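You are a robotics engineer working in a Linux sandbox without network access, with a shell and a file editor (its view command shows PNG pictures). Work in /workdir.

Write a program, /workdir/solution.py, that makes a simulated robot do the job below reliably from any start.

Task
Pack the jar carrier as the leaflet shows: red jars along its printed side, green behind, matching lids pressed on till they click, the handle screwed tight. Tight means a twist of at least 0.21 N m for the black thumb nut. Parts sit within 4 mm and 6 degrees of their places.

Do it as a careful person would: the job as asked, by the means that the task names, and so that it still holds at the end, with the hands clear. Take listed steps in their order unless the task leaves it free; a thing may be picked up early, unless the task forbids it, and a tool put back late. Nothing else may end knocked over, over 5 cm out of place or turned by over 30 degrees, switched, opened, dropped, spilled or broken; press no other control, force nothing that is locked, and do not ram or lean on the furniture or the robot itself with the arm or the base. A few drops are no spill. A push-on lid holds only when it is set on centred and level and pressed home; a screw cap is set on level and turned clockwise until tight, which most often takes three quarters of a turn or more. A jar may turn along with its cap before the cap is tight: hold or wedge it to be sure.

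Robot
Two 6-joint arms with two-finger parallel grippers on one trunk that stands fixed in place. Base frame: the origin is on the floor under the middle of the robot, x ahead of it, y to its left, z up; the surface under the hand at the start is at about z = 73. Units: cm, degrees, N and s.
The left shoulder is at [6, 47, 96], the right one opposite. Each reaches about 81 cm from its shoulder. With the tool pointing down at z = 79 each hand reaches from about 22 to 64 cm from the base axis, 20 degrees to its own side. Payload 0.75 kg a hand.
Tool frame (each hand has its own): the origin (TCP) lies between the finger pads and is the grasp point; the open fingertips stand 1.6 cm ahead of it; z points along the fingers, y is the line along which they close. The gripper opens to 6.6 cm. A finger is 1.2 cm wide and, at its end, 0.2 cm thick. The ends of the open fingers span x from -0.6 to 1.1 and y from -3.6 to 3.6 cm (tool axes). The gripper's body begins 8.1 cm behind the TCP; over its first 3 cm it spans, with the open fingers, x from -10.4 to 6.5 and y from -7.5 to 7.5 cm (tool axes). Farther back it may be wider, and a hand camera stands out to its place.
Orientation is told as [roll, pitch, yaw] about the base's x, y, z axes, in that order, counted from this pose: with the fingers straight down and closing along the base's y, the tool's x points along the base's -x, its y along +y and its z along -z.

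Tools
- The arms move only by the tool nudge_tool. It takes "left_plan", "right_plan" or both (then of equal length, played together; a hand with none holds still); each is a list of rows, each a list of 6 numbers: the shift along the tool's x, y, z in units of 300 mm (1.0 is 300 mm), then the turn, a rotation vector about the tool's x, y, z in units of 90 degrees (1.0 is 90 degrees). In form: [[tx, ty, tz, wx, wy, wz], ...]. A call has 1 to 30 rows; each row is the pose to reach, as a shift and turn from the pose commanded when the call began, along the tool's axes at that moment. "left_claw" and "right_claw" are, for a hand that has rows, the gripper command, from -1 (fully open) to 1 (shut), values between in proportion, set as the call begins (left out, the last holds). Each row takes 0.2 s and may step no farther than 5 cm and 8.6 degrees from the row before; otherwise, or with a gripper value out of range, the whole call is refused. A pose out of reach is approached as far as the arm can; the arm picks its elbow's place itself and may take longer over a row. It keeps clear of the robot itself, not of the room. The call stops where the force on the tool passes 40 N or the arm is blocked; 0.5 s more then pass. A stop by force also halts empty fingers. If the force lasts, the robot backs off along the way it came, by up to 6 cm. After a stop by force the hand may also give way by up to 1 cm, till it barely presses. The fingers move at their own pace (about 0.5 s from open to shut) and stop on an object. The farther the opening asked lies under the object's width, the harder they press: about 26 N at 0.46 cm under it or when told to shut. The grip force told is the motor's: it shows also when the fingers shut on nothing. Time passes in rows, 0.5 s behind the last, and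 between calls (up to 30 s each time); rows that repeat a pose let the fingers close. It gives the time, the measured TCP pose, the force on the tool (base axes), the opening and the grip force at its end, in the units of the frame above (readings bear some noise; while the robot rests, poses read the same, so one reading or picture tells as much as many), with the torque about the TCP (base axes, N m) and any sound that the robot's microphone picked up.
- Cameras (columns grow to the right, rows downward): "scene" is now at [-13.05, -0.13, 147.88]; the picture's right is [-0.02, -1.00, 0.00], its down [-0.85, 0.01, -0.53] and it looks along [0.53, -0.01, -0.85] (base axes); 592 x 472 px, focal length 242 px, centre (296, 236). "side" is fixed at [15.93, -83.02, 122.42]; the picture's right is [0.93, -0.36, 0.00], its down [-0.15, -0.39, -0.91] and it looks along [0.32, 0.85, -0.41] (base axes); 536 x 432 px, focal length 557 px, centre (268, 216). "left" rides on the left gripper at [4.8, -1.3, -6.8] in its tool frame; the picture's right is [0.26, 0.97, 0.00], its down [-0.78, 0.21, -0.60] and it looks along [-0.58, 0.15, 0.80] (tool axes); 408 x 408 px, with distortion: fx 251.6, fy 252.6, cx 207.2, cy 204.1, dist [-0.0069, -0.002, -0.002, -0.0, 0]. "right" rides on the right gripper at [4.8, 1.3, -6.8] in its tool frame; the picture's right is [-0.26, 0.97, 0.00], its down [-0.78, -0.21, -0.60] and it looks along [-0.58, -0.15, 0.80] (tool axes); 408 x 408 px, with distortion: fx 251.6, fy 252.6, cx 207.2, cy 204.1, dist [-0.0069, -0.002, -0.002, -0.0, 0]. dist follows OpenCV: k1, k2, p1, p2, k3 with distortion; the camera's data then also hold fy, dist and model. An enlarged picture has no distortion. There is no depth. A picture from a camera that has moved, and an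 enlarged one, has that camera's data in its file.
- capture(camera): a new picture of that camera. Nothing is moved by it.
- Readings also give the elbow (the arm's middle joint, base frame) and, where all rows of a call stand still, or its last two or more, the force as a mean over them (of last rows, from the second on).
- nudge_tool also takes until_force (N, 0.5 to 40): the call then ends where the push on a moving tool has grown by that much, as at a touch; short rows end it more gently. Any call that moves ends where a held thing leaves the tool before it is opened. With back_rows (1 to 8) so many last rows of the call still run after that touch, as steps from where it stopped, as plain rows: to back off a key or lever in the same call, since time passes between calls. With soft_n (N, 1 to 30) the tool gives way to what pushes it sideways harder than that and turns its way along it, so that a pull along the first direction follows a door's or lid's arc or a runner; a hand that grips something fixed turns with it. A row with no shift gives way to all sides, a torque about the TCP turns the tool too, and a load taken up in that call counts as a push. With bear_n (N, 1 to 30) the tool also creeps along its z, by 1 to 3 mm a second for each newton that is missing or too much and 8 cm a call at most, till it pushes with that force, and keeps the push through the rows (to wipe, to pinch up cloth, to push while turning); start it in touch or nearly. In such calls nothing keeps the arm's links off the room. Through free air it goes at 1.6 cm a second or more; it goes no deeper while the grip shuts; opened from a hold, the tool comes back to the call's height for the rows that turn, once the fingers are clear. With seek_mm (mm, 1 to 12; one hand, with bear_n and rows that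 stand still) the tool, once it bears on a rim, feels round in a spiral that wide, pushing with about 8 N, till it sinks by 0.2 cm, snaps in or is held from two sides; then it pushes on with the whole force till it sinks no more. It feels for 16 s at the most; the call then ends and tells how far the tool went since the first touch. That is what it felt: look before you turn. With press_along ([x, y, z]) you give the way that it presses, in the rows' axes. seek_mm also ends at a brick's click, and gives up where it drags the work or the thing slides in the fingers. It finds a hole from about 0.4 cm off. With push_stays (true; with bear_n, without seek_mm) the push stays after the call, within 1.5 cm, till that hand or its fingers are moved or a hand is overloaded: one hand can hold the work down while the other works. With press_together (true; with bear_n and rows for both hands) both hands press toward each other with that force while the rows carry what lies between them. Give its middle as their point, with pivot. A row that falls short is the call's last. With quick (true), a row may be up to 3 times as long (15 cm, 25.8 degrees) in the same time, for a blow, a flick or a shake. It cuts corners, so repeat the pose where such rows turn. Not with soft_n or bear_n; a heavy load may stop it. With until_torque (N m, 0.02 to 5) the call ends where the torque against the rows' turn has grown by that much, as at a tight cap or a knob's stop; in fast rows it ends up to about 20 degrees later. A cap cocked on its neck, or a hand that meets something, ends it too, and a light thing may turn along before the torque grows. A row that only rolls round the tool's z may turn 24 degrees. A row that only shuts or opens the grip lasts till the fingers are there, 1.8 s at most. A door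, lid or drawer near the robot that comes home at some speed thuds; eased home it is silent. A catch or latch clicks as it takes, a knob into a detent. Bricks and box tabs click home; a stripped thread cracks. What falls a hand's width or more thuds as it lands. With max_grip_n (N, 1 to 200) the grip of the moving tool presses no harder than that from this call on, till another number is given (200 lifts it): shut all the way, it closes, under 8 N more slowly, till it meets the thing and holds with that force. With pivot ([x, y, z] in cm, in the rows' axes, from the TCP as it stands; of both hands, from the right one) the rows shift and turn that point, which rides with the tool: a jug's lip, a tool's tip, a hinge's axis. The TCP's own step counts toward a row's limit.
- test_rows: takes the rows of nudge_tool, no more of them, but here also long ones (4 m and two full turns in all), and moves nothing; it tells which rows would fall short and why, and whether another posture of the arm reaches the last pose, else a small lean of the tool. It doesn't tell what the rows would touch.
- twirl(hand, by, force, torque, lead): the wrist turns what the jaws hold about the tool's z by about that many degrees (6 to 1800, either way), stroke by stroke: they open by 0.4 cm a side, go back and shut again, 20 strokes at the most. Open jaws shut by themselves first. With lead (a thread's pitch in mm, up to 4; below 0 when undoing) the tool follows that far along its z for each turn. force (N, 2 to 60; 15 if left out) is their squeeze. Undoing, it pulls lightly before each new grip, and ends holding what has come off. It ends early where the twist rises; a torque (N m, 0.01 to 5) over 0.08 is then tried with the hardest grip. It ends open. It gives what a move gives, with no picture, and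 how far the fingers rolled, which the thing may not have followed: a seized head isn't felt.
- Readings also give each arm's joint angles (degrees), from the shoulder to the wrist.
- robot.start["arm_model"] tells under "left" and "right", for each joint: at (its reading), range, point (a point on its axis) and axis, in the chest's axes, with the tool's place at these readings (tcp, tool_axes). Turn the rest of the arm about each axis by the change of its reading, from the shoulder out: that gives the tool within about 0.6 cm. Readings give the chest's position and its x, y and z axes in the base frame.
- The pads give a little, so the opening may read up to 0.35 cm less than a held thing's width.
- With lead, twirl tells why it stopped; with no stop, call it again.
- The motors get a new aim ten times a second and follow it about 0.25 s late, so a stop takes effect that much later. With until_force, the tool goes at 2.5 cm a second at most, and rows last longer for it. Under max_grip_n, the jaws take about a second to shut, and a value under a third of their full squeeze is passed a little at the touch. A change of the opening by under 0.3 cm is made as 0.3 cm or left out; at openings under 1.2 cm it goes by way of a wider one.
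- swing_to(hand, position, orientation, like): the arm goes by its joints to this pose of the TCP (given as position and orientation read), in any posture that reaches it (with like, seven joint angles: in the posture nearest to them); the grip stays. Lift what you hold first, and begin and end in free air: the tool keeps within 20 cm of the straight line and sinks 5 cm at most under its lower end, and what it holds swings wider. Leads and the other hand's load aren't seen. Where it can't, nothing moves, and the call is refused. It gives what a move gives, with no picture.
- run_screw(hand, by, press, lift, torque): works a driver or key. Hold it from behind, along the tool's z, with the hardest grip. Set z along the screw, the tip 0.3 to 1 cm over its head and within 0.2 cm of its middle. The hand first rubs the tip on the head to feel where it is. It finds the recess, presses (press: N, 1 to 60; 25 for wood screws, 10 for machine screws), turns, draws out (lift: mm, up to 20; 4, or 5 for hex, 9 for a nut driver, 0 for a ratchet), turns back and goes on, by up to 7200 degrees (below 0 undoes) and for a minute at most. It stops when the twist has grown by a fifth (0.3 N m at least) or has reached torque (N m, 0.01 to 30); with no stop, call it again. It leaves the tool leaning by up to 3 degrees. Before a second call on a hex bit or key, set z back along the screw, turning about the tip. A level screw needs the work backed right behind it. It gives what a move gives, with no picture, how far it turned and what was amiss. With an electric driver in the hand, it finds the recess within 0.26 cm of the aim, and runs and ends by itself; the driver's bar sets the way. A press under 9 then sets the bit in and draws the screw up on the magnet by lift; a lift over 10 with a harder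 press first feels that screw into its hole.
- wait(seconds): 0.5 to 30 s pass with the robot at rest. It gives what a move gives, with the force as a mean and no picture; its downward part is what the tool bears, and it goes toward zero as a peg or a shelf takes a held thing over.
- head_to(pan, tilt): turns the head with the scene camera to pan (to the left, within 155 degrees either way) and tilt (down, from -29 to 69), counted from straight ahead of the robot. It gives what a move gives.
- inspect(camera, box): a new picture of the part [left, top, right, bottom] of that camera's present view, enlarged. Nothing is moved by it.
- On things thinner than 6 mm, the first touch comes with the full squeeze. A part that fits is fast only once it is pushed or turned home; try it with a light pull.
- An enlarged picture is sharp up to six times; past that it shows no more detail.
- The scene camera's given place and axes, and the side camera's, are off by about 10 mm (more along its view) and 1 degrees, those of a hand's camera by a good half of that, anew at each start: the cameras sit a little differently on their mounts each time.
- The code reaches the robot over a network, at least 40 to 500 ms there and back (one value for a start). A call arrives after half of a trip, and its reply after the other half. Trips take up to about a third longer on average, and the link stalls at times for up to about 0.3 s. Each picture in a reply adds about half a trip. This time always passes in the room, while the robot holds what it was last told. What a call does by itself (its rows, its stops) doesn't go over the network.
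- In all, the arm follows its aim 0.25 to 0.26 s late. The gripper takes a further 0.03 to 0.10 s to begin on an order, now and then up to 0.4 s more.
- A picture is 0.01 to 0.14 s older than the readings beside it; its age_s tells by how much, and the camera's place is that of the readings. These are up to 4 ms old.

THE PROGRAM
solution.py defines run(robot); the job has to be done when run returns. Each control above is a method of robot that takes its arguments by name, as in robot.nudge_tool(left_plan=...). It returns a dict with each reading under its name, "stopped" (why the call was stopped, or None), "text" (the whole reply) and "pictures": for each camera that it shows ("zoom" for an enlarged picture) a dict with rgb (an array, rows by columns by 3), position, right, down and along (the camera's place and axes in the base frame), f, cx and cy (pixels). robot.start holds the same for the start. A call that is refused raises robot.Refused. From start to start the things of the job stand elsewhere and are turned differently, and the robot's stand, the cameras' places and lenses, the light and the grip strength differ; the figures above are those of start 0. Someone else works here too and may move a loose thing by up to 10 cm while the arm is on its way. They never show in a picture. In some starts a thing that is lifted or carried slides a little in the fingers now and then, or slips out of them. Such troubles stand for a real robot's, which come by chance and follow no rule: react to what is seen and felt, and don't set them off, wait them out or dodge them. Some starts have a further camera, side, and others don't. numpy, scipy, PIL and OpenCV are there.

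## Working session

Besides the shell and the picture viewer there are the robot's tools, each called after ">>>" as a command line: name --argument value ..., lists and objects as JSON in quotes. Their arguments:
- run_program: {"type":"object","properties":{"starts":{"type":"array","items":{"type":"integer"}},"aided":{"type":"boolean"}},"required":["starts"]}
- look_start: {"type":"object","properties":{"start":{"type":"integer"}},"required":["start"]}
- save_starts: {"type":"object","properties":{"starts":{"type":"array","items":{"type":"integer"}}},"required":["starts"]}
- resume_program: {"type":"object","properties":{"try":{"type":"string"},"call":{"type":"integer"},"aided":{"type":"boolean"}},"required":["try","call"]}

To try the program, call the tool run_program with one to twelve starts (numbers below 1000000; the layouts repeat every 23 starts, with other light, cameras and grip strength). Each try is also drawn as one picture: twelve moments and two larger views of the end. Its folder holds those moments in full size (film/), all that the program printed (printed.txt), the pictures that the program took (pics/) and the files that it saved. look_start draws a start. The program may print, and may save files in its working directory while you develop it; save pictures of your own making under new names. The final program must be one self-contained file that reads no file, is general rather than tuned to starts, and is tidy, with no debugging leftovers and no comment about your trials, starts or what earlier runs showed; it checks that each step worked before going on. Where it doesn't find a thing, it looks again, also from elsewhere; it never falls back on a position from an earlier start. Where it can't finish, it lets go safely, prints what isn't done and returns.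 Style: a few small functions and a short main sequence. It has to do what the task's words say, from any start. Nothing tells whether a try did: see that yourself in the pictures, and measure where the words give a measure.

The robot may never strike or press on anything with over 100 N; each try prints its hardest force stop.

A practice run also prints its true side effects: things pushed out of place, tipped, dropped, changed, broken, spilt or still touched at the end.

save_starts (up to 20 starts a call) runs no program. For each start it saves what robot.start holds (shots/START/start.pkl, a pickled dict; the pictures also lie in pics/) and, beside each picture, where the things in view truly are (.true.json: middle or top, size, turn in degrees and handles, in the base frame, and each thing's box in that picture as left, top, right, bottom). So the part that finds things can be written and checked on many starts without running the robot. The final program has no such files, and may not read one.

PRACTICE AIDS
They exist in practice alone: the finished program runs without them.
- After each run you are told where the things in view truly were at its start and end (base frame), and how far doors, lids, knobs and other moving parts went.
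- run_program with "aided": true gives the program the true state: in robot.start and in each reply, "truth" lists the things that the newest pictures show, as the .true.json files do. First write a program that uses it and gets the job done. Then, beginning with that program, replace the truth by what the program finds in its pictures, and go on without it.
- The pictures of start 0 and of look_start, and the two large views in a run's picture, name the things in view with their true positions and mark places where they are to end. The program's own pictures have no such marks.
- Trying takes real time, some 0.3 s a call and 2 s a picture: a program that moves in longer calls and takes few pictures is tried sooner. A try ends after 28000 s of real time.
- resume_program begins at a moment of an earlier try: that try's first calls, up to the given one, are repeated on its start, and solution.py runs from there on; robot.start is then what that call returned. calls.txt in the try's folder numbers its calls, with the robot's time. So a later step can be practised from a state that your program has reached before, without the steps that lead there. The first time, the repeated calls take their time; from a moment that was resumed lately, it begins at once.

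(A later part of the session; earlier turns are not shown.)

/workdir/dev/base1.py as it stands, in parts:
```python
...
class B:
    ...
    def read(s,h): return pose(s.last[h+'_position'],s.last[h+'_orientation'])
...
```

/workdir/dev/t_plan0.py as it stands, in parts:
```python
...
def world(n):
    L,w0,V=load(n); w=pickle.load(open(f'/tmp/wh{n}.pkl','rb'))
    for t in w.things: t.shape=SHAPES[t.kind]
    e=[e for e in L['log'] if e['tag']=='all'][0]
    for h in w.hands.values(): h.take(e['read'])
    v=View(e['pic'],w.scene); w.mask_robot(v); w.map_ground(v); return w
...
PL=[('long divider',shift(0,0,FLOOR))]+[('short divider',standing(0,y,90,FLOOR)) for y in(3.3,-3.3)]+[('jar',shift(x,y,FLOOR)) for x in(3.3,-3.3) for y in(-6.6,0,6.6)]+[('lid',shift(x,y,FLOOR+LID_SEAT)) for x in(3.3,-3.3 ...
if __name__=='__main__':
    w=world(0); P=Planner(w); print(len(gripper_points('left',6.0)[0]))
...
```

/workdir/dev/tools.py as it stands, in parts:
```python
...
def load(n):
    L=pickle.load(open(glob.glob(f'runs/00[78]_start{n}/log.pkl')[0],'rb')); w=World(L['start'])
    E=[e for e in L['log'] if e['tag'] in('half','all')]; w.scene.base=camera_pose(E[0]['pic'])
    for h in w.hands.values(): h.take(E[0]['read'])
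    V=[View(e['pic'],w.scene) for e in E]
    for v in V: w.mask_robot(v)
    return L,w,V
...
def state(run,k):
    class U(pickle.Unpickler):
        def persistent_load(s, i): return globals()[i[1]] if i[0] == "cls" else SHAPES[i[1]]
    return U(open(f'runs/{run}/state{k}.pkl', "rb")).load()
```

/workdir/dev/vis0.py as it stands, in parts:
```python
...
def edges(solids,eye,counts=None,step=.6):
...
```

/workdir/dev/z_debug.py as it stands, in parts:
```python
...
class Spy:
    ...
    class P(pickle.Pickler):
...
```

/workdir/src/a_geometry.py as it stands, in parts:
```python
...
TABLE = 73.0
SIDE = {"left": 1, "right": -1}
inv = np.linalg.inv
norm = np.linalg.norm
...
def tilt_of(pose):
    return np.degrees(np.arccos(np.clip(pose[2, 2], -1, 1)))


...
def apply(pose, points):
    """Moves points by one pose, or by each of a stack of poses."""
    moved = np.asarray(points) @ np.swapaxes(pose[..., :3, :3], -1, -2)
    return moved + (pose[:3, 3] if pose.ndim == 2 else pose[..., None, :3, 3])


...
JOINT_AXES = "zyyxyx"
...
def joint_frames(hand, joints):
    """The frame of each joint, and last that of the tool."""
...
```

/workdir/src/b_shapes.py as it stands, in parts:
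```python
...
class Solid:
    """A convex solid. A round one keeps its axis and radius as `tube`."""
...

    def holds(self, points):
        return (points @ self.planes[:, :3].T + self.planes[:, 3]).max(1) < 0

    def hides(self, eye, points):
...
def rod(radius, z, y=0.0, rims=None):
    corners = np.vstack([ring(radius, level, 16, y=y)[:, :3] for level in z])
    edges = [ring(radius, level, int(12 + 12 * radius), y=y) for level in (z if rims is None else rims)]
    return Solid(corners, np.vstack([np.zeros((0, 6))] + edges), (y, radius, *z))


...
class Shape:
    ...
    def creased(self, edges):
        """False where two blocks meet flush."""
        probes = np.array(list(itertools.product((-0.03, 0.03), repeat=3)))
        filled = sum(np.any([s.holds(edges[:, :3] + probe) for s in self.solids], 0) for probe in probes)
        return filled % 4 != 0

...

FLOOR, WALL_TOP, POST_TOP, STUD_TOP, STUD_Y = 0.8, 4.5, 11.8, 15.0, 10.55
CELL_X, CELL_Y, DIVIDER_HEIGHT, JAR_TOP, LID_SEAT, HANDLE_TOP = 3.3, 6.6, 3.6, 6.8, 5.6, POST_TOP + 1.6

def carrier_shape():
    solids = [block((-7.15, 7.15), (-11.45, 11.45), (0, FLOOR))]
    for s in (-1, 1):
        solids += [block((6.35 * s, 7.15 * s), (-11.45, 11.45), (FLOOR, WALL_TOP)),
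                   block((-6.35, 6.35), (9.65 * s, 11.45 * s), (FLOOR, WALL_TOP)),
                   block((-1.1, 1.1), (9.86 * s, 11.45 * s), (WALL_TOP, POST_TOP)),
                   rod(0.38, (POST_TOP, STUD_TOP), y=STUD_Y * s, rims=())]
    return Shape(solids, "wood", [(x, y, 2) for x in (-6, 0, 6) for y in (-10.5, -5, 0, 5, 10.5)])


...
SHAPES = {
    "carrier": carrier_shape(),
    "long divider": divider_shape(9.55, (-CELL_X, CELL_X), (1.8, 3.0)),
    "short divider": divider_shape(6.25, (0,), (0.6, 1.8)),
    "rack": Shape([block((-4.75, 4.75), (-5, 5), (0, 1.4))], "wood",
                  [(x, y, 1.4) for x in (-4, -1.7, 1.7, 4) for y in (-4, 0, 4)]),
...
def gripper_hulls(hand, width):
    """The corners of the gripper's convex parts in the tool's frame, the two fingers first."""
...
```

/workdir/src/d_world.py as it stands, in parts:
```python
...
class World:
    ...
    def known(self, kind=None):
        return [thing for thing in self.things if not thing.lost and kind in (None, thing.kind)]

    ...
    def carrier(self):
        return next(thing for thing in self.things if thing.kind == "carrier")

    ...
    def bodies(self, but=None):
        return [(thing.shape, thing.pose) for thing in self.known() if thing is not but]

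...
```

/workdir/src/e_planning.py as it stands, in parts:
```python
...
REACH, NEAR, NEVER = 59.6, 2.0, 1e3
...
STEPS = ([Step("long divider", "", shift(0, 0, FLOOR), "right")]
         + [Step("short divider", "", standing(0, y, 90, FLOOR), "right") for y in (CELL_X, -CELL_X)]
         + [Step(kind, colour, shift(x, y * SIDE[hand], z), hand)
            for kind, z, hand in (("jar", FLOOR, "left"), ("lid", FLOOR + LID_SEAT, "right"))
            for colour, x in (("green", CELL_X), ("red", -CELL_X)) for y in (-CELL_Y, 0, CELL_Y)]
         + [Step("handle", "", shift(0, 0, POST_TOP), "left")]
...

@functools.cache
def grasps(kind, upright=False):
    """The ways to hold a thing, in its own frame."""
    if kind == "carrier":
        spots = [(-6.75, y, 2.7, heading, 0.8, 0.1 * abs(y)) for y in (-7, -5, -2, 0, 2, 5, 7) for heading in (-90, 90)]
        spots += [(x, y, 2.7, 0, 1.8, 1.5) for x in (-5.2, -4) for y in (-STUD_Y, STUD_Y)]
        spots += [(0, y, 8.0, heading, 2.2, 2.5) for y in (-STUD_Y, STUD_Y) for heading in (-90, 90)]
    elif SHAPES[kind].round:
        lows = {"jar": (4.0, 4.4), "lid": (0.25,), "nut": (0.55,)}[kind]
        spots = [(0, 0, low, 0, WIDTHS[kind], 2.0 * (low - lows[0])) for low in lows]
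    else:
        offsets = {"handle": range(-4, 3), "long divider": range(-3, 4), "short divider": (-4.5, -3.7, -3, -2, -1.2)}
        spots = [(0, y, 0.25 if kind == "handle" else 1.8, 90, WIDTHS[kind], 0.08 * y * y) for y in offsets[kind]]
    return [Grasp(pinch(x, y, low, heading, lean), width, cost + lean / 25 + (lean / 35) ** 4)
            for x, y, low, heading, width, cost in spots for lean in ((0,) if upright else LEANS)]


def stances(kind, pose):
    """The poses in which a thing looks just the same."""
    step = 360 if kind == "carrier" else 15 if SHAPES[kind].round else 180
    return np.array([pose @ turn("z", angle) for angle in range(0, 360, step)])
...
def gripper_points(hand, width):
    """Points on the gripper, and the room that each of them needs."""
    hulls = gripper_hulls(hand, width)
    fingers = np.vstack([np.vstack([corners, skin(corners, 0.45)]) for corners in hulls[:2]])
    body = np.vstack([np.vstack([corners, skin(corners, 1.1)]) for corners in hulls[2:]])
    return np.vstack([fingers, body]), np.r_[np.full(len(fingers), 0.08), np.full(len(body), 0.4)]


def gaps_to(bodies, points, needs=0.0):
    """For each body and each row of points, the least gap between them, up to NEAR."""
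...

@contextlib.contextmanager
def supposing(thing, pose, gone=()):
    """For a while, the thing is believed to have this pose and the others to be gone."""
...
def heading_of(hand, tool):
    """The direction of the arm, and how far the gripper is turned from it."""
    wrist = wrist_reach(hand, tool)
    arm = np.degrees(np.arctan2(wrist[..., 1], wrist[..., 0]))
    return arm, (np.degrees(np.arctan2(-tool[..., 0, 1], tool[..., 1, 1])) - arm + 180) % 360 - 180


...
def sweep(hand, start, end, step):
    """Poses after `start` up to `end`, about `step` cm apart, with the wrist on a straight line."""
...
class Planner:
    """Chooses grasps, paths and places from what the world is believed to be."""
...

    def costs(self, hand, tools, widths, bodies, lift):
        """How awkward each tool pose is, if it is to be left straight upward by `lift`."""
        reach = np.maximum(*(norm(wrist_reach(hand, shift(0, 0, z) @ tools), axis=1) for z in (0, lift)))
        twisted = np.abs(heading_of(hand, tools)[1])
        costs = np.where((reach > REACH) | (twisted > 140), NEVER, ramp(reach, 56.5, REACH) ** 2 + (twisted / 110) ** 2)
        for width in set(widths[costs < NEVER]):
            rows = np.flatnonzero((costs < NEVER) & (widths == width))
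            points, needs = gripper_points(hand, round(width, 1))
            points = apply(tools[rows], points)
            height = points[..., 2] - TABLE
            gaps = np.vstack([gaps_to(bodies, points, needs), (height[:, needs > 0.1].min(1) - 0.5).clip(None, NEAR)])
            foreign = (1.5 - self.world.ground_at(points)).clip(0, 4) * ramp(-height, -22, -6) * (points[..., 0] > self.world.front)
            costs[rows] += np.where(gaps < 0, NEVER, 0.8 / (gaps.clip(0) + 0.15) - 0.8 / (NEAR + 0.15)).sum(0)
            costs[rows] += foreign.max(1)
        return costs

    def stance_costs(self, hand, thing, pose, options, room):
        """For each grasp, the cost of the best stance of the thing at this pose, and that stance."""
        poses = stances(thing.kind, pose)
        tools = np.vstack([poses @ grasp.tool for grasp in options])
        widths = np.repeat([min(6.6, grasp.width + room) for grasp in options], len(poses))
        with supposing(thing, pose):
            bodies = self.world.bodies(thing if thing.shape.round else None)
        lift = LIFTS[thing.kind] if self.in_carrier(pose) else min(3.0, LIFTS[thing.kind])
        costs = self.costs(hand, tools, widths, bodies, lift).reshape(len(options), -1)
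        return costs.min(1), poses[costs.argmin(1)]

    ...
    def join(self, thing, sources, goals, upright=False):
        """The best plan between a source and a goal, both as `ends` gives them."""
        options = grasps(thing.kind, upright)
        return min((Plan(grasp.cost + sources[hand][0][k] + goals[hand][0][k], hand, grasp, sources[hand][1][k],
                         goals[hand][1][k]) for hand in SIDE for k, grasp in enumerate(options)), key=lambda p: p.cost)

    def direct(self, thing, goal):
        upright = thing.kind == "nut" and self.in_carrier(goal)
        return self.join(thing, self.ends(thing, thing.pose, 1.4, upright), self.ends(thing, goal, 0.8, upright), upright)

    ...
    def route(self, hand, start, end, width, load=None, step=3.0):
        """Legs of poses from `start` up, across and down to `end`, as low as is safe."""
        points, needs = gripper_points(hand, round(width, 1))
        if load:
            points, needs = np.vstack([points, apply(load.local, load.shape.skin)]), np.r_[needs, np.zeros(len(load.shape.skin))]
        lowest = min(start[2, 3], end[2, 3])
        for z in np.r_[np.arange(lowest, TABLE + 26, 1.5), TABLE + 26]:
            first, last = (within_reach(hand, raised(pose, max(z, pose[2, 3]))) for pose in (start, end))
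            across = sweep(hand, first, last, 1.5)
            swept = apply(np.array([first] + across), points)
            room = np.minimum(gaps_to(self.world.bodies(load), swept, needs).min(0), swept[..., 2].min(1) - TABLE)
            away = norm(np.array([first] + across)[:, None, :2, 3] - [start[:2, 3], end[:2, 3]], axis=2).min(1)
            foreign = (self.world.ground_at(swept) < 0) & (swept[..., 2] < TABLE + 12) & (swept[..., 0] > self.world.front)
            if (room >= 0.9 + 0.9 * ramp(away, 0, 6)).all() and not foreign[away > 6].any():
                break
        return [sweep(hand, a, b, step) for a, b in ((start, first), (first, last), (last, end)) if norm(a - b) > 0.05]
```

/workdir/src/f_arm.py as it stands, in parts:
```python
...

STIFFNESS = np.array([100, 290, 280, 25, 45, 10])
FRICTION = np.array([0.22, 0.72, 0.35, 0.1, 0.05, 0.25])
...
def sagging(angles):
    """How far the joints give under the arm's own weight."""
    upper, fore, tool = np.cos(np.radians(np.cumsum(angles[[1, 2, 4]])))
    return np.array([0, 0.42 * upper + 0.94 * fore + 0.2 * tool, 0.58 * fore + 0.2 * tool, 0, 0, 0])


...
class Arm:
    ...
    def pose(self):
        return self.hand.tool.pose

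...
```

View /tmp/a.png

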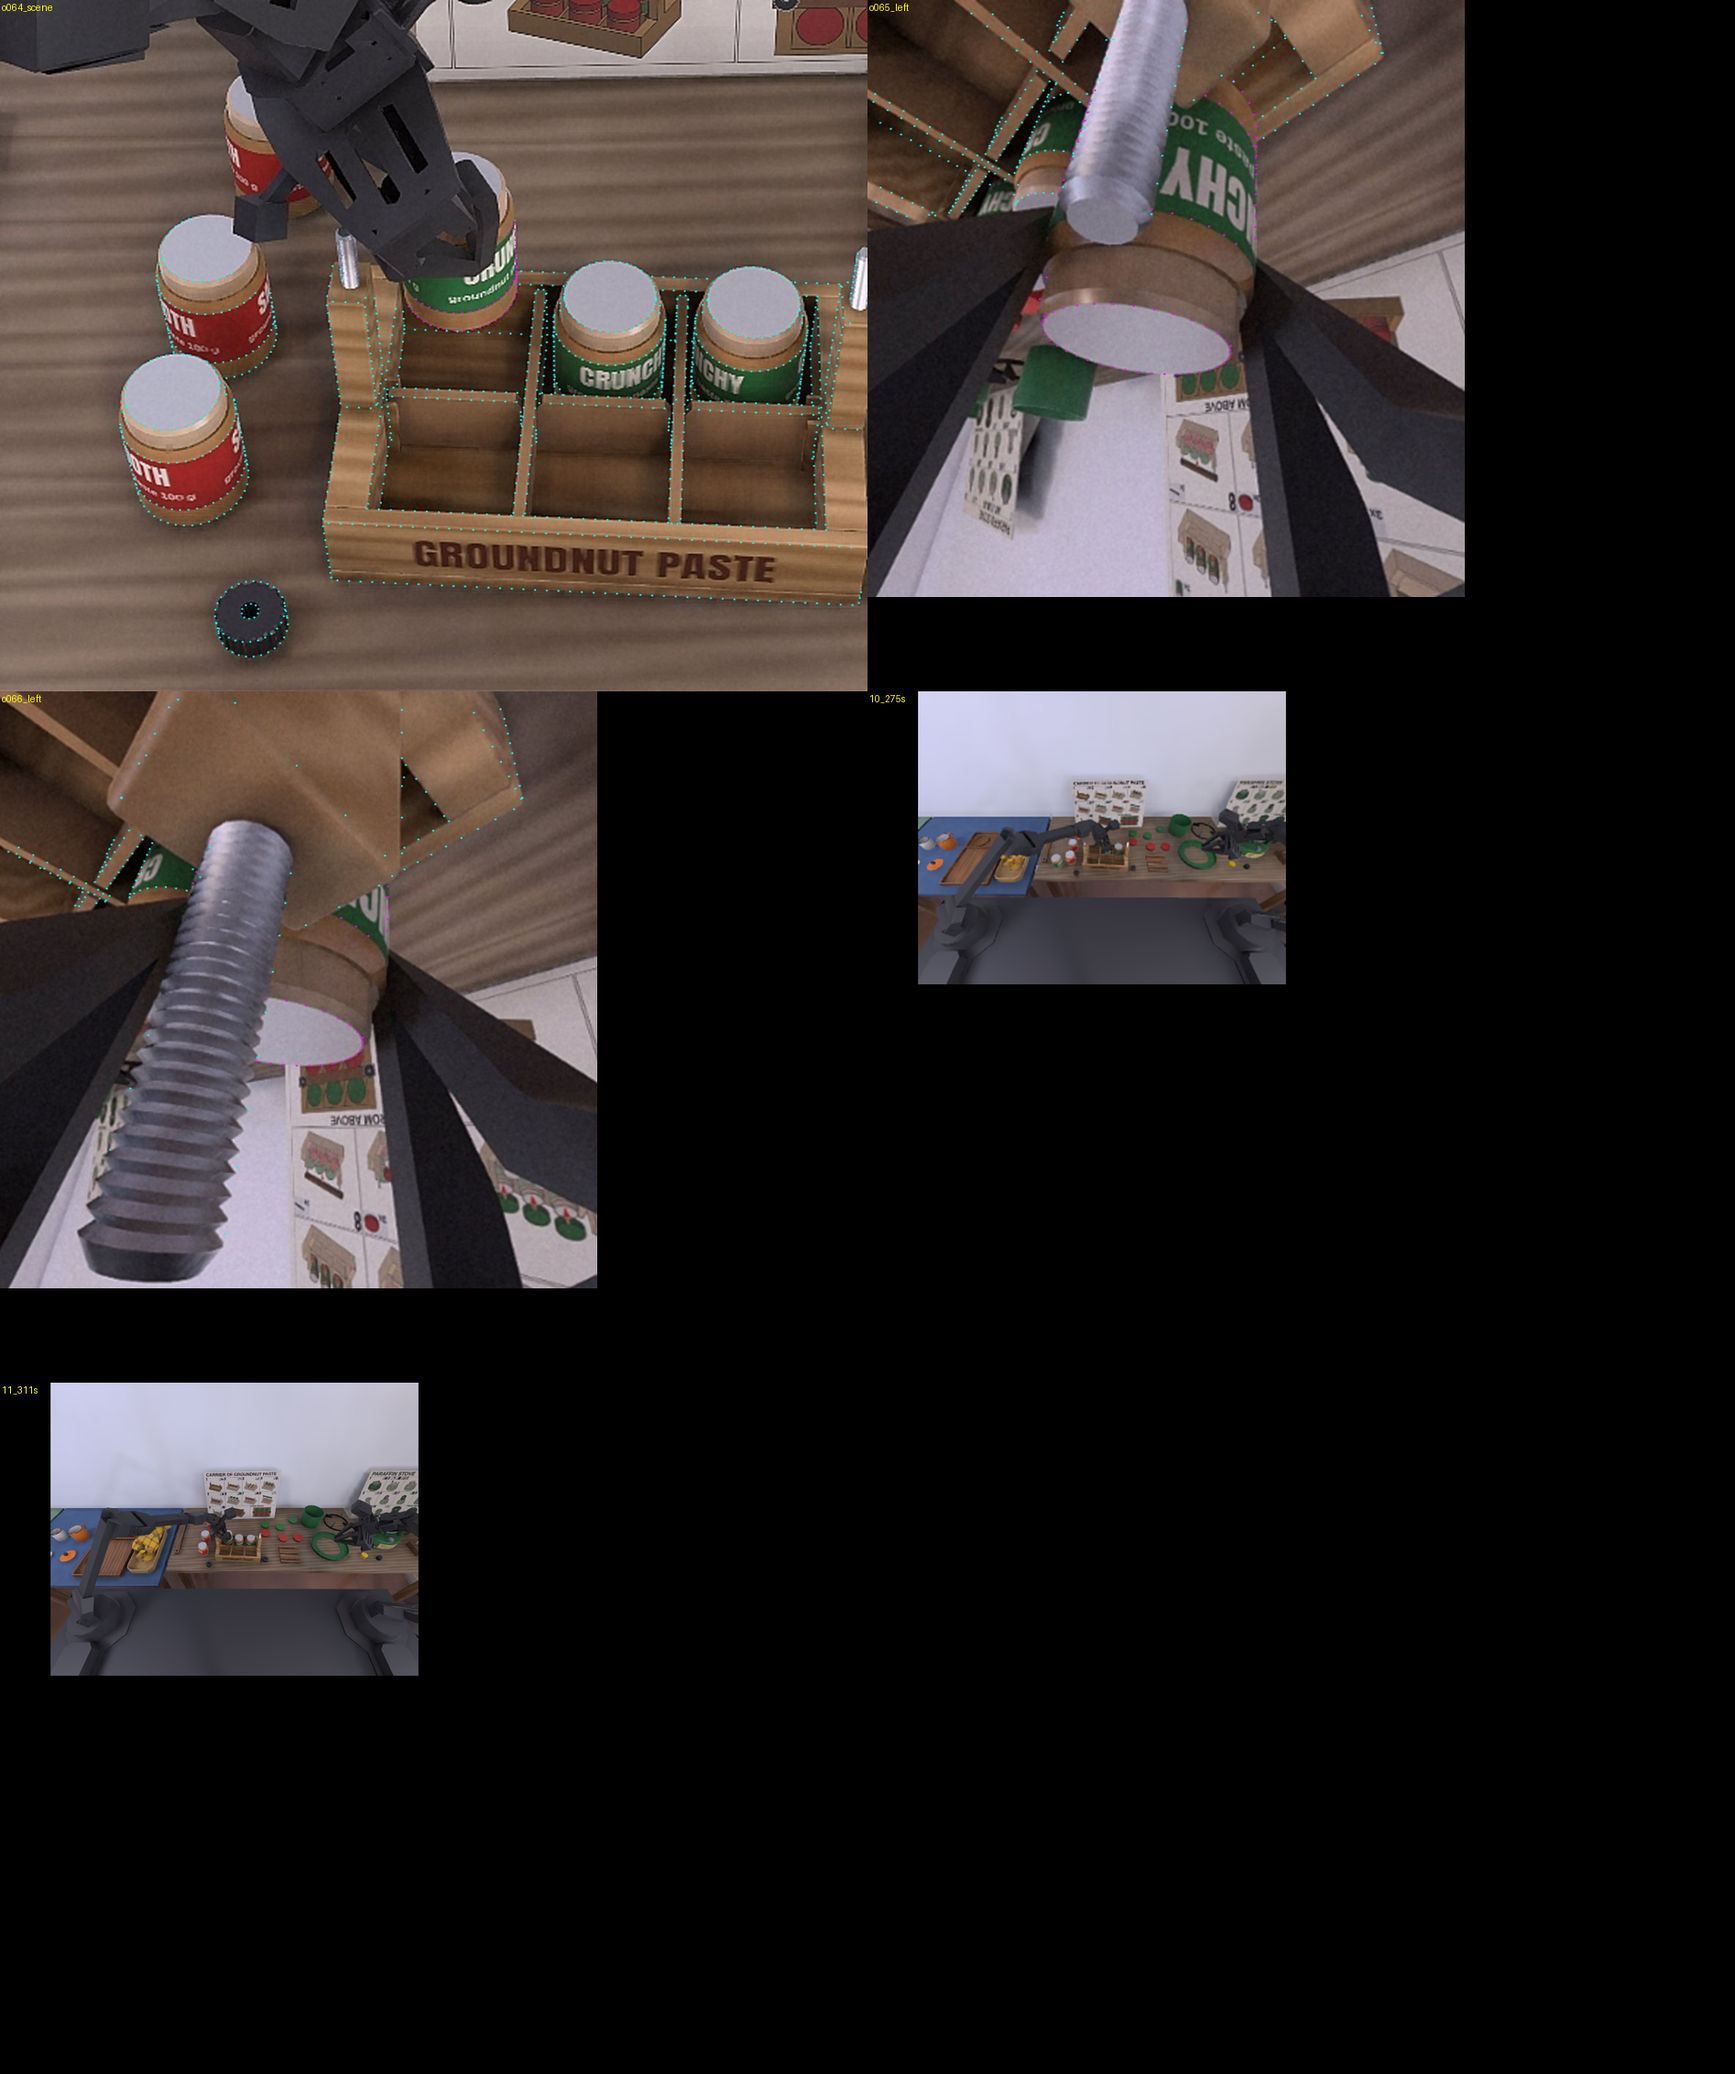

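```bash
cd /workdir && cat dev/lib.py && cat > /tmp/t.py <<'E'
exec(open('dev/tools.py').read())
st=state('012_start10',5); w=st['world']; P=Planner(w)
goal=w.carrier.pose@STEPS[5].place
for t in w.known('jar'):
    if t.colour=='green' and not t.packed:
        plan=P.direct(t,goal); print(plan.cost,plan.hand,180-tilt_of(plan.grasp.tool))
        tool=plan.goal@plan.grasp.tool
        print(apply(inv(tool)@w.carrier.pose,[(0,STUD_Y,STUD_TOP)]), heading_of(plan.hand,tool))
        pts,needs=gripper_points(plan.hand,5.8)
        print(gaps_to([(w.carrier.shape,w.carrier.pose)],apply(tool[None],pts),needs))
E
python3 /tmp/t.py; awk '/STEP 5 /,0' runs/012_start1/log.txt | grep -v TRUE | cut -c1-240 | tail -22;  awk '/STEP 9 /,/STEP 10/' runs/012_start9/log.txt | grep -v TRUE | cut -c1-200 | tail -14
```

```text
import sys,pickle,glob,time,os
for f in sorted(glob.glob('/workdir/src/[a-y]_*.py')): exec(compile(open(f).read(),f,'exec'))
np.set_printoptions(suppress=True,linewidth=200,precision=3)
5.290759328354824 left 27.0
[[ 0.379 -0.883 -9.72 ]] (np.float64(-42.26516744445687), np.float64(-21.04235227296371))
[[0.135]]
 165  335.9 STEP 5 green jar
 165  335.9 PICK green jar left at [69.26 29.5 ] cost 5.5 lean 27 tcp [-0.32  0.    5.71]
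 166  341.6  move l [1, 9, 1] to [68.94 29.5  83.39] lean 27 err [0.39 0.6  0.27] 0.9 dq [ 0.68 -0.17  0.01 -0.25 -0.62  0.18] F [0.7, 0.1, 1.4] w 6.39
 167  341.6   look#69 scene mean 0.90 n4 green jar 0.93 d[-0.03 -0.   -0.  ] 
 168  341.6   look#70 left mean 0.86 n1 green jar 0.86 d[-0.1   0.17 -0.04] 
 169  345.3  move l [2, 4] to [68.84 29.54 81.79] lean 27 err [-0.01 -0.35  0.19] 0.3 dq [-0.33 -0.02 -0.28  0.11  0.16 -0.14] F [0.8, -0.2, 0.2] w 6.39
 170  345.3   look#71 left mean 0.73 n1 green jar 0.73 d[ 0.01  0.02 -0.01] 
 171  348.1  move l [2, 2] to [68.84 29.55 81.79] lean 27 err [-0.05 -0.09 -0.05] 0.3 dq [-0.13 -0.02  0.14  0.19 -0.1   0.04] F [0.5, 0.1, 1.1] w 6.39
 172  348.1   look#72 left mean 0.74 n1 green jar 0.74 d[ 0.    0.02 -0.01] 
 173  351.6  move l [1, 6] to [68.84 29.56 78.7 ] lean 27 err [-0.11  0.   -0.08] 0.3 dq [ 0.   -0.11  0.33 -0.15 -0.07 -0.13] F [-4.9, 0.8, 0.3] w 6.39
 174  353.2  grip l (0,) w 4.9 f 30.7 F [-0.3, -0.5, 0.5]
 174  353.2 INSERT carrier [3.34 6.58 0.8 ]
 175  355.9    TEXT nudge_tool stopped in row 6 (left hand): the held thing left the tool; the commanded pose is now the measured one
 175  355.9 "] = STEPS; _run(Spy(robot)) / File "solution.py", line 1567, in run / packer.pack(step) / File "solution.py", line 1557, in pack / self.insert(arm, base, place) / File "solution.py", line 1436, in insert / self.travel(arm, self
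 252  453.0  press r 5 err [-0.1   0.14  0.15] 0.4 dq [ 0.07  0.05 -0.35  0.29  0.25 -0.32] F [-2.9, -4.6, 7.4] T [0.16, -0.03, -0.01] w 5.08
 253  454.4  press r 10 err [-0.08  0.05  0.13] 0.3 dq [ 0.04  0.14 -0.6   0.1   0.68  0.06] F [-1.6, -0.3, 11.2] T [0.14, -0.07, 0.02] w 5.08
 254  455.9  press r 15 err [-0.26 -0.26  0.12] 1.0 dq [ 0.07 -0.51  0.42 -0.29  1.07  0.1 ] F [-1.8, -0.2, 10.5] T [0.19, -0.03, -0.03] w 5.08
 255  457.3    TEXT nudge_tool heard: snap
 255  457.3  press r 20 err [-0.23 -0.18 -0.01] 1.0 dq [ 0.1  -0.09 -0.17 -0.34  1.24  0.18] F [-5.2, -4.6, 19.7] T [0.22, 0.22, -0.01] w 5.08
 256  458.8  press r 25 err [-0.27 -0.22 -0.01] 1.4 dq [ 0.1   0.07 -0.57 -0.38  1.8  -0.01] F [-2.9, -1.4, 24.0] T [0.15, -0.04, -0.02] w 5.08
 257  460.2  press r 30 err [-0.28 -0.22 -0.03] 1.6 dq [ 0.11  0.19 -0.81 -0.41  2.02 -0.3 ] F [5.8, 8.3, 29.8] T [0.04, 0.04, 0.0] w 5.08
 258  463.5  press r 1.5 err [ 0.15  0.04 -0.  ] 0.2 dq [-0.13  0.35 -0.62  0.25  0.12 -0.26] F [1.8, 2.6, 8.6] T [-0.07, 0.13, -0.03] w 5.08
 258  463.5 RELEASE green jar
 259  464.9  grip r (6.08,) w 6.09 f 0.0 F [-1.0, -1.3, 1.1]
 260  466.6  move r [4] to [46.17  8.99 83.99] lean 31 err [ 0.   -0.06 -0.63] 0.4 dq [-0.04  0.56 -0.    0.06 -0.24  0.07] F [-1.7, 0.0, -1.7] w 6.09
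 261  466.6   look#107 scene mean 0.79 n11 green lid -1.00 d[-0.01 -0.03  0.  ] 
 262  466.6   look#108 right mean 0.78 n3 green lid 0.87 d[0.11 0.11 0.05] 
 262  466.6 STEP 10 green lid
```

```bash
cd /workdir && cat > dev/t_sag.py <<'E'
exec(open('dev/tools.py').read())
def records(pat):
    for f in sorted(glob.glob(pat+'/moves.pkl')):
        h=open(f,'rb')
        while True:
            try: d=pickle.load(h); d['run']=f; yield d
            except EOFError: break
def torques(hand,q,F,T):
    fr=np.array(joint_frames(hand,q)); ax=fr[np.arange(6),:3,["xyz".index(a) for a in JOINT_AXES]]
    return (ax*(np.cross(fr[6,:3,3]-fr[:6,:3,3],F)/100+T)).sum(1)
if __name__=='__main__' or True:
    R=[d for d in records(sys.argv[1]) if not d['stop']]
    for run in sorted(set(d['run'] for d in R)):
      for hand in SIDE:
        D=[d for d in R if d['run']==run and d['hand']==hand]
        if len(D)<20: continue
        E=np.array([d['q']-d['qc'] for d in D]); E=(E+180)%360-180; TQ=np.array([torques(hand,d['q'],d['F'],d['T']) for d in D]); Q=np.array([d['q'] for d in D])
        c=np.cos(np.radians(np.cumsum(Q[:,[1,2,4]],1))); tz=np.array([joint_frames(hand,q)[-1][:3,2] for q in Q]); c[:,2]=(tz[:,0]*np.cos(np.radians(Q[:,0]))+tz[:,1]*np.sin(np.radians(Q[:,0])))
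        out=[]
        for j in range(6):
            g=np.array([torques(hand,d['q'],np.array([0,0,-1.]),np.zeros(3))[j] for d in D])
            A=np.c_[np.degrees(TQ[:,j]),np.ones(len(D))]
            if j in(1,2): A=np.c_[A,c[:,(j-1):]]
            if j in(3,4): A=np.c_[A,g*10]
            x=np.linalg.lstsq(A,E[:,j],rcond=None)[0]; r=E[:,j]-A@x
            out.append(f"j{j+1} K {1/x[0]:.0f} {x[1:].round(2)} r {r.std():.2f}")
        print(run[5:-10],hand,len(D),' | '.join(out))
E
python3 dev/t_sag.py 'runs/012_*'
```

```text
012_start1 left 44 j1 K 130 [0.01] r 0.25 | j2 K 232 [-0.04  0.44  1.01 -0.63] r 0.52 | j3 K 256 [ 0.62 -0.32 -0.11] r 0.39 | j4 K 35061 [0.11 0.31] r 0.24 | j5 K 326 [0.05 0.17] r 0.34 | j6 K 18 [-0.03] r 0.32
012_start1 right 50 j1 K 533 [0.03] r 0.20 | j2 K 145 [ 0.27  0.32  0.38 -0.49] r 0.56 | j3 K 555 [-1.38  2.68 -2.6 ] r 0.73 | j4 K -199 [0.   0.33] r 0.21 | j5 K -408 [0.04 0.06] r 0.33 | j6 K 12 [-0.02] r 0.29
012_start10 left 43 j1 K 151 [0.01] r 0.20 | j2 K 242 [ 0.09  0.2   0.79 -0.28] r 0.39 | j3 K 271 [-0.32  0.92 -0.15] r 0.25 | j4 K 52 [0.07 0.28] r 0.28 | j5 K 377 [-0.03  0.19] r 0.23 | j6 K 24 [-0.07] r 0.36
012_start10 right 45 j1 K 768 [-0.02] r 0.22 | j2 K 240 [-0.18  0.3   1.03 -1.19] r 0.50 | j3 K 193 [-0.21  0.91 -1.37] r 0.25 | j4 K 2317 [-0.04  0.31] r 0.15 | j5 K -605 [-0.08  0.78] r 0.25 | j6 K 12 [-0.02] r 0.26
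012_start3 left 45 j1 K 112 [-0.02] r 0.21 | j2 K 265 [-0.26  0.05  0.95  0.49] r 0.44 | j3 K 234 [-0.15  0.71 -0.16] r 0.50 | j4 K 53 [-0.03  0.57] r 0.24 | j5 K 382 [-0.13  0.4 ] r 0.30 | j6 K 29 [0.08] r 0.31
012_start3 right 56 j1 K 259 [-0.07] r 0.20 | j2 K 205 [ 0.42  0.64 -0.2   4.06] r 0.47 | j3 K 151 [-0.34  0.75 -1.44] r 0.42 | j4 K 382 [-0.08  0.43] r 0.13 | j5 K 2647 [0.11 0.3 ] r 0.32 | j6 K 12 [0.03] r 0.22
012_start9 left 76 j1 K 141 [-0.] r 0.24 | j2 K 239 [-0.88  0.52  1.58 -0.35] r 0.46 | j3 K 362 [0.15 0.24 0.02] r 0.36 | j4 K 345 [0.1  0.56] r 0.16 | j5 K 409 [-0.04  0.24] r 0.27 | j6 K 15 [-0.1] r 0.24
012_start9 right 117 j1 K 377 [-0.01] r 0.23 | j2 K 248 [ 0.1   0.53  0.32 -0.08] r 0.49 | j3 K 258 [-0.27  0.88  0.35] r 0.42 | j4 K 79 [0.06 0.24] r 0.28 | j5 K 132 [-0.04 -0.2 ] r 0.36 | j6 K 30 [-0.08] r 0.32
```

```bash
cd /workdir && cat > /tmp/t.py <<'E'
import sys; sys.argv=['','runs/012_none']
exec(open('dev/t_sag.py').read())
for d in records('runs/012_start9'):
    if d['by']=='press' and d['F'][2]>7:
        g=torques(d['hand'],d['q'],np.array([0,0,d['F'][2]]),np.zeros(3))
        print(d['call'],d['F'],'tau',g.round(2),'q-qc',(d['q']-d['qc']).round(2),'sag',sagging(d['q']).round(2)[1:3],'bias',d['bias'].round(2))
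E
python3 /tmp/t.py
```

```text
62 [2.8, 1.6, 8.2] tau [ 0.   -5.23 -2.82  0.38 -0.41  0.  ] q-qc [-0.19  0.4   0.35  0.13 -0.39 -0.46] sag [1.36 0.61] bias [ 0.04  0.08 -0.54  0.11  0.12  0.14]
63 [3.1, 1.6, 9.0] tau [ 0.   -5.75 -3.1   0.42 -0.45 -0.  ] q-qc [-0.24  0.56  0.3  -0.08  0.04 -0.11] sag [1.36 0.61] bias [ 0.04  0.08 -0.54  0.11  0.12  0.14]
191 [2.3, -2.6, 7.9] tau [ 0.   -4.9  -2.67  0.17 -0.4   0.  ] q-qc [ 0.38  0.23  0.42  0.07 -0.47 -0.3 ] sag [1.34 0.6 ] bias [-0.02  0.07  0.18 -0.08  0.06  0.06]
210 [0.9, -0.4, 7.3] tau [ 0.   -4.13 -2.22  0.09 -0.22  0.  ] q-qc [ 0.26  0.48  0.26  0.18 -0.21  0.13] sag [1.24 0.56] bias [-0.02 -0.08  0.41 -0.16 -0.22  0.15]
252 [-2.9, -4.6, 7.4] tau [ 0.   -5.19 -3.01  0.17 -0.81 -0.  ] q-qc [ 0.38 -0.53  0.27  0.39 -0.58 -0.1 ] sag [1.44 0.68] bias [-0.09  0.6  -0.69  0.05  0.18  0.03]
253 [-1.6, -0.3, 11.2] tau [ 0.   -7.85 -4.54  0.25 -1.22 -0.  ] q-qc [ 0.35 -1.12 -0.4   0.66 -0.85 -0.22] sag [1.44 0.68] bias [-0.09  0.6  -0.69  0.05  0.18  0.03]
254 [-1.8, -0.2, 10.5] tau [ 0.   -7.33 -4.23  0.22 -1.12  0.  ] q-qc [ 0.38 -1.04  0.23  0.51 -1.16 -0.19] sag [1.44 0.68] bias [-0.09  0.6  -0.69  0.05  0.18  0.03]
255 [-5.2, -4.6, 19.7] tau [  0.   -13.76  -7.94   0.42  -2.1    0.  ] q-qc [ 0.41 -2.74 -0.11  0.51 -1.68  0.39] sag [1.44 0.68] bias [-0.09  0.6  -0.69  0.05  0.18  0.03]
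256 [-2.9, -1.4, 24.0] tau [  0.   -16.75  -9.66   0.52  -2.54  -0.  ] q-qc [ 0.42 -3.28 -1.62  0.72 -1.82  0.21] sag [1.44 0.68] bias [-0.09  0.6  -0.69  0.05  0.18  0.03]
257 [5.8, 8.3, 29.8] tau [  0.   -20.8  -11.99   0.64  -3.14  -0.  ] q-qc [ 0.42 -3.85 -2.28  0.94 -2.28 -0.08] sag [1.44 0.68] bias [-0.09  0.6  -0.69  0.05  0.18  0.03]
258 [1.8, 2.6, 8.6] tau [ 0.   -6.01 -3.47  0.19 -0.91  0.  ] q-qc [ 0.18  0.25  0.29  0.18 -0.22 -0.04] sag [1.44 0.68] bias [-0.09  0.6  -0.69  0.05  0.18  0.03]
279 [-2.7, -4.4, 10.3] tau [ 0.   -6.72 -3.8   0.   -0.8  -0.  ] q-qc [-0.23 -0.53 -0.11 -0.04 -0.44 -0.37] sag [1.38 0.64] bias [-0.05 -0.07  0.03  0.01  0.1   0.01]
280 [-0.1, -1.6, 14.8] tau [ 0.   -9.64 -5.46  0.   -1.15  0.  ] q-qc [-0.18 -1.23 -1.09 -0.09 -0.78 -0.18] sag [1.38 0.64] bias [-0.05 -0.07  0.03  0.01  0.1   0.01]
281 [2.3, 4.1, 20.2] tau [  0.   -13.16  -7.44   0.    -1.56   0.  ] q-qc [-0.22 -1.78 -1.41 -0.06 -1.34 -0.24] sag [1.38 0.64] bias [-0.05 -0.07  0.03  0.01  0.1   0.01]
282 [1.5, 1.9, 22.1] tau [  0.   -14.36  -8.11   0.01  -1.68   0.  ] q-qc [-0.23 -2.58 -1.59  0.1  -1.61 -0.33] sag [1.38 0.64] bias [-0.05 -0.07  0.03  0.01  0.1   0.01]
283 [2.4, 1.6, 26.0] tau [  0.   -16.88  -9.53  -0.01  -1.96  -0.  ] q-qc [-0.13 -3.17 -2.06 -0.02 -1.85  0.04] sag [1.38 0.64] bias [-0.05 -0.07  0.03  0.01  0.1   0.01]
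324 [1.4, 1.6, 8.5] tau [ 0.   -5.2  -2.83 -0.05 -0.34  0.  ] q-qc [-0.05 -0.24  0.34 -0.03 -0.33  0.1 ] sag [1.34 0.61] bias [-0.16 -0.14  0.09 -0.15 -0.04  0.04]
325 [1.3, 0.1, 10.0] tau [ 0.   -6.12 -3.32 -0.06 -0.39 -0.  ] q-qc [-0.04 -0.68  0.38 -0.11 -0.42  0.33] sag [1.34 0.61] bias [-0.16 -0.14  0.09 -0.15 -0.04  0.04]
326 [-2.0, -3.0, 15.1] tau [ 0.   -9.25 -5.02 -0.09 -0.6   0.  ] q-qc [-0.11 -1.33  0.17  0.06 -0.72  0.06] sag [1.34 0.61] bias [-0.16 -0.14  0.09 -0.15 -0.04  0.04]
327 [1.8, 0.5, 16.9] tau [  0.   -10.35  -5.61  -0.11  -0.66   0.  ] q-qc [-0.05 -1.75 -0.35 -0.07 -0.82  0.02] sag [1.34 0.6 ] bias [-0.16 -0.14  0.09 -0.15 -0.04  0.04]
328 [-0.1, 0.3, 20.5] tau [  0.   -12.54  -6.79  -0.13  -0.8   -0.  ] q-qc [-0.06 -2.37 -0.62 -0.09 -1.04  0.39] sag [1.34 0.6 ] bias [-0.16 -0.14  0.09 -0.15 -0.04  0.04]
329 [2.2, 0.5, 25.4] tau [  0.   -15.54  -8.41  -0.16  -0.98  -0.  ] q-qc [-0.07 -2.89 -1.1  -0.11 -1.14  0.26] sag [1.34 0.6 ] bias [-0.16 -0.14  0.09 -0.15 -0.04  0.04]
```

```bash
cd /workdir && python3 - <<'E'
import re
def sub(path, old, new, count=1):
    s=open(path).read(); assert old in s, (path, old); open(path,'w').write(s.replace(old,new,count))

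# ---- planning: exact test of the studs against the gripper, slack for a thing already held
sub('src/e_planning.py','''@contextlib.contextmanager
def supposing''','''@functools.cache
def gripper_solids(hand, width):
    return [Solid(corners) for corners in gripper_hulls(hand, width)]


def gripper_gaps(bodies, hand, width, tools):
    """For each body and each tool pose, the room to spare between the two. The studs are too thin to be
    met by the gripper's points, so they are tested against its solids."""
    points, needs = gripper_points(hand, round(width, 1))
    gaps = gaps_to(bodies, apply(tools, points), needs)
    for gap, (shape, pose) in zip(gaps, bodies):
        if shape is SHAPES["carrier"]:
            studs = apply(inv(tools) @ pose, STUD_AXES)
            for solid in gripper_solids(hand, round(width, 1)):
                np.minimum(gap, solid.distances(studs).min(1) - STUD_RADIUS - 0.3, out=gap)
    return gaps


@contextlib.contextmanager
def supposing''')
sub('src/e_planning.py','''    def costs(self, hand, tools, widths, bodies, lift):''','''    def costs(self, hand, tools, widths, bodies, lift, slack):''')
sub('src/e_planning.py','''(reach > REACH) | (twisted > 140)''','''(reach > REACH + slack) | (twisted > 140)''')
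sub('src/e_planning.py','''            gaps = np.vstack([gaps_to(bodies, points, needs), (height[:, needs > 0.1].min(1) - 0.5).clip(None, NEAR)])
''','''            gaps = np.vstack([gripper_gaps(bodies, hand, width, tools[rows]),
                              (height[:, needs > 0.1].min(1) - 0.5).clip(None, NEAR)])
''')
sub('src/e_planning.py','''np.where(gaps < 0, NEVER,''','''np.where(gaps < -slack, NEVER,''')
sub('src/e_planning.py','''def stance_costs(self, hand, thing, pose, options, room):''','''def stance_costs(self, hand, thing, pose, options, room, slack=0.0):''')
sub('src/e_planning.py','''self.costs(hand, tools, widths, bodies, lift)''','''self.costs(hand, tools, widths, bodies, lift, slack)''')
sub('src/e_planning.py','''        points, needs = gripper_points(hand, round(width, 1))
        if load:
            points, needs = np.vstack([points, apply(load.local, load.shape.skin)]), np.r_[needs, np.zeros(len(load.shape.skin))]
        lowest''','''        bodies, points = self.world.bodies(load), gripper_points(hand, round(width, 1))[0]
        carried = apply(load.local, load.shape.skin) if load else points[:1]
        lowest''')
sub('src/e_planning.py','''            across = sweep(hand, first, last, 1.5)
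            swept = apply(np.array([first] + across), points)
            room = np.minimum(gaps_to(self.world.bodies(load), swept, needs).min(0), swept[..., 2].min(1) - TABLE)
            away = norm(np.array([first] + across)[:, None, :2, 3] - [start[:2, 3], end[:2, 3]], axis=2).min(1)
''','''            across = np.array([first] + sweep(hand, first, last, 1.5))
            swept = apply(across, np.vstack([points, carried]))
            room = np.vstack([gripper_gaps(bodies, hand, width, across), gaps_to(bodies, apply(across, carried)),
                              swept[..., 2].min(1) - TABLE]).min(0)
            away = norm(across[:, None, :2, 3] - [start[:2, 3], end[:2, 3]], axis=2).min(1)
''')
sub('src/b_shapes.py','''    def holds(self, points):
        return (points @ self.planes[:, :3].T + self.planes[:, 3]).max(1) < 0
''','''    def distances(self, points):
        """How far the points are outside the solid, at the least."""
        return (points @ self.planes[:, :3].T + self.planes[:, 3]).max(-1)
''')
sub('src/b_shapes.py','s.holds(edges[:, :3] + probe)','s.distances(edges[:, :3] + probe) < 0')
sub('src/b_shapes.py','''FLOOR, WALL_TOP, POST_TOP, STUD_TOP, STUD_Y = 0.8, 4.5, 11.8, 15.0, 10.55
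''','''FLOOR, WALL_TOP, POST_TOP, STUD_TOP, STUD_Y, STUD_RADIUS = 0.8, 4.5, 11.8, 15.0, 10.55, 0.38
STUD_AXES = np.array([(0, y, z) for y in (-STUD_Y, STUD_Y) for z in np.arange(STUD_TOP - STUD_RADIUS, WALL_TOP, -0.8)])
''')
sub('src/b_shapes.py','rod(0.38, (POST_TOP','rod(STUD_RADIUS, (POST_TOP')
sub('src/f_arm.py','[100, 290, 280, 25, 45, 10]','[130, 245, 245, 50, 50, 12]')
E
cat dev/t_plan.py dev/par.sh dev/t_hand.py dev/t_survey.py
```

```text
# plays the sequence with perfect execution
_a=sys.argv if 'sys' in dir() else None
src=open('dev/t_plan0.py').read(); exec(src[:src.index("if __name__")])
class FArm:
    def __init__(s,n): s.name=n; s.load=None
class Fake(Packer):
    def __init__(s,w): s.world=w; s.planner=Planner(w); s.arms={n:FArm(n) for n in SIDE}; s.out=[]
    def pick(s,arm,thing,plan): arm.load=thing; s.plan=plan
    def put_on_table(s,arm,goal): arm.load.put(goal,on_table(0,0)); s.out.append(f"[{arm.load.kind}>{goal[0,3]:.0f},{goal[1,3]:.0f} {desc(s.plan)}]")
    def insert(s,arm,base,place): arm.load.put(base.pose@place,on_table(0,0),base); s.out.append(desc(s.plan).replace('.','')[0]+f"{s.plan.cost:.0f}")
    def pull(s,pose):
        plan=s.planner.direct(s.world.carrier,pose); c=s.world.carrier; s.out.append(f"<C {c.pose[0,3]:.0f},{c.pose[1,3]:.0f},{yaw_of(c.pose):.0f}>{pose[0,3]:.0f},{pose[1,3]:.0f},{yaw_of(pose):.0f} {desc(plan)}>"); c.put(pose,on_table(0,0))
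for n in map(int,sys.argv[1:]):
    f=Fake(world(n)); t0=time.time()
    try:
        for number,step in enumerate(STEPS):
            if number in (0,3): f.draw_carrier(STEPS[number:])
            f.pack(step)
    except Trouble as e: f.out.append('FAIL '+str(e))
    print(n,*f.out,round(time.time()-t0),'s',flush=True)
#!/bin/bash
# usage: par.sh script  -> runs on starts 0-19 in two halves
export OMP_NUM_THREADS=1 OPENBLAS_NUM_THREADS=1
python3 $1 0 1 2 3 4 5 6 7 8 9 > /tmp/o1 2>&1 &
python3 $1 10 11 12 13 14 15 16 17 18 19 > /tmp/o2 2>&1; wait; cat /tmp/o1 /tmp/o2 | sed 's/\b0\././g'
exec(open('dev/tools.py').read())
for n in map(int,sys.argv[1:]):
    L=pickle.load(open(glob.glob(f'runs/00[78]_start{n}/log.pkl')[0],'rb')); w=pickle.load(open(f'/tmp/w{n}.pkl','rb')); t0=time.time()
    for t in w.things: t.shape=SHAPES[t.kind]
    print(n,end=' '); ims=[]
    for e in L['log']:
        if e['cam'] in SIDE:
            h=w.hands[e['cam']]; h.take(e['read']); v=h.view(e['pic'])
            if e['tag']=='park': print(e['cam'][0],int(h.calibrate_mount(v)),end=':')
            w.mask_robot(v); sup=w.track([v],[]); ims.append(overlay(v,w))
            print(f'{np.mean(list(sup.values())):.2f}/{min(sup.values()):.2f}/{len(sup)}',end=' ')
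    for h in w.hands.values(): print(np.degrees([j.belief.mean[j.slot][3+'xyz'.index(a)] for j,a in zip(h.joints,JOINT_AXES)]).round(1),end='')
    print(errs(w,L['start']['truth']),round(time.time()-t0,1))
    cv2.imwrite(f'/tmp/hand{n}.png',np.vstack([np.hstack(ims[:3]),np.hstack(ims[3:])])[...,::-1])
    pickle.dump(w,open(f'/tmp/wh{n}.pkl','wb'))
exec(open('dev/tools.py').read())
if __name__=='__main__':
  for n in map(int,sys.argv[1:]):
    L,w,V=load(n); t0=time.time()
    w.level_camera(V[:2]); w.survey(V[:2],V[2])
    print(n,len(w.known()),errs(w,L['start']['truth']),round(time.time()-t0,1),'s',end=' | ')
    cv2.imwrite(f'/tmp/det{n}.png',overlay(V[2],w)[120:380,:,::-1])
    pickle.dump(w,open(f'/tmp/w{n}.pkl','wb'))
    sup=w.update(V[:2]); print(*[f'{k[:5]} {min([sup.get(t,0) for t in w.known(k)]+[1]):.2f}' for k in COUNTS])
```

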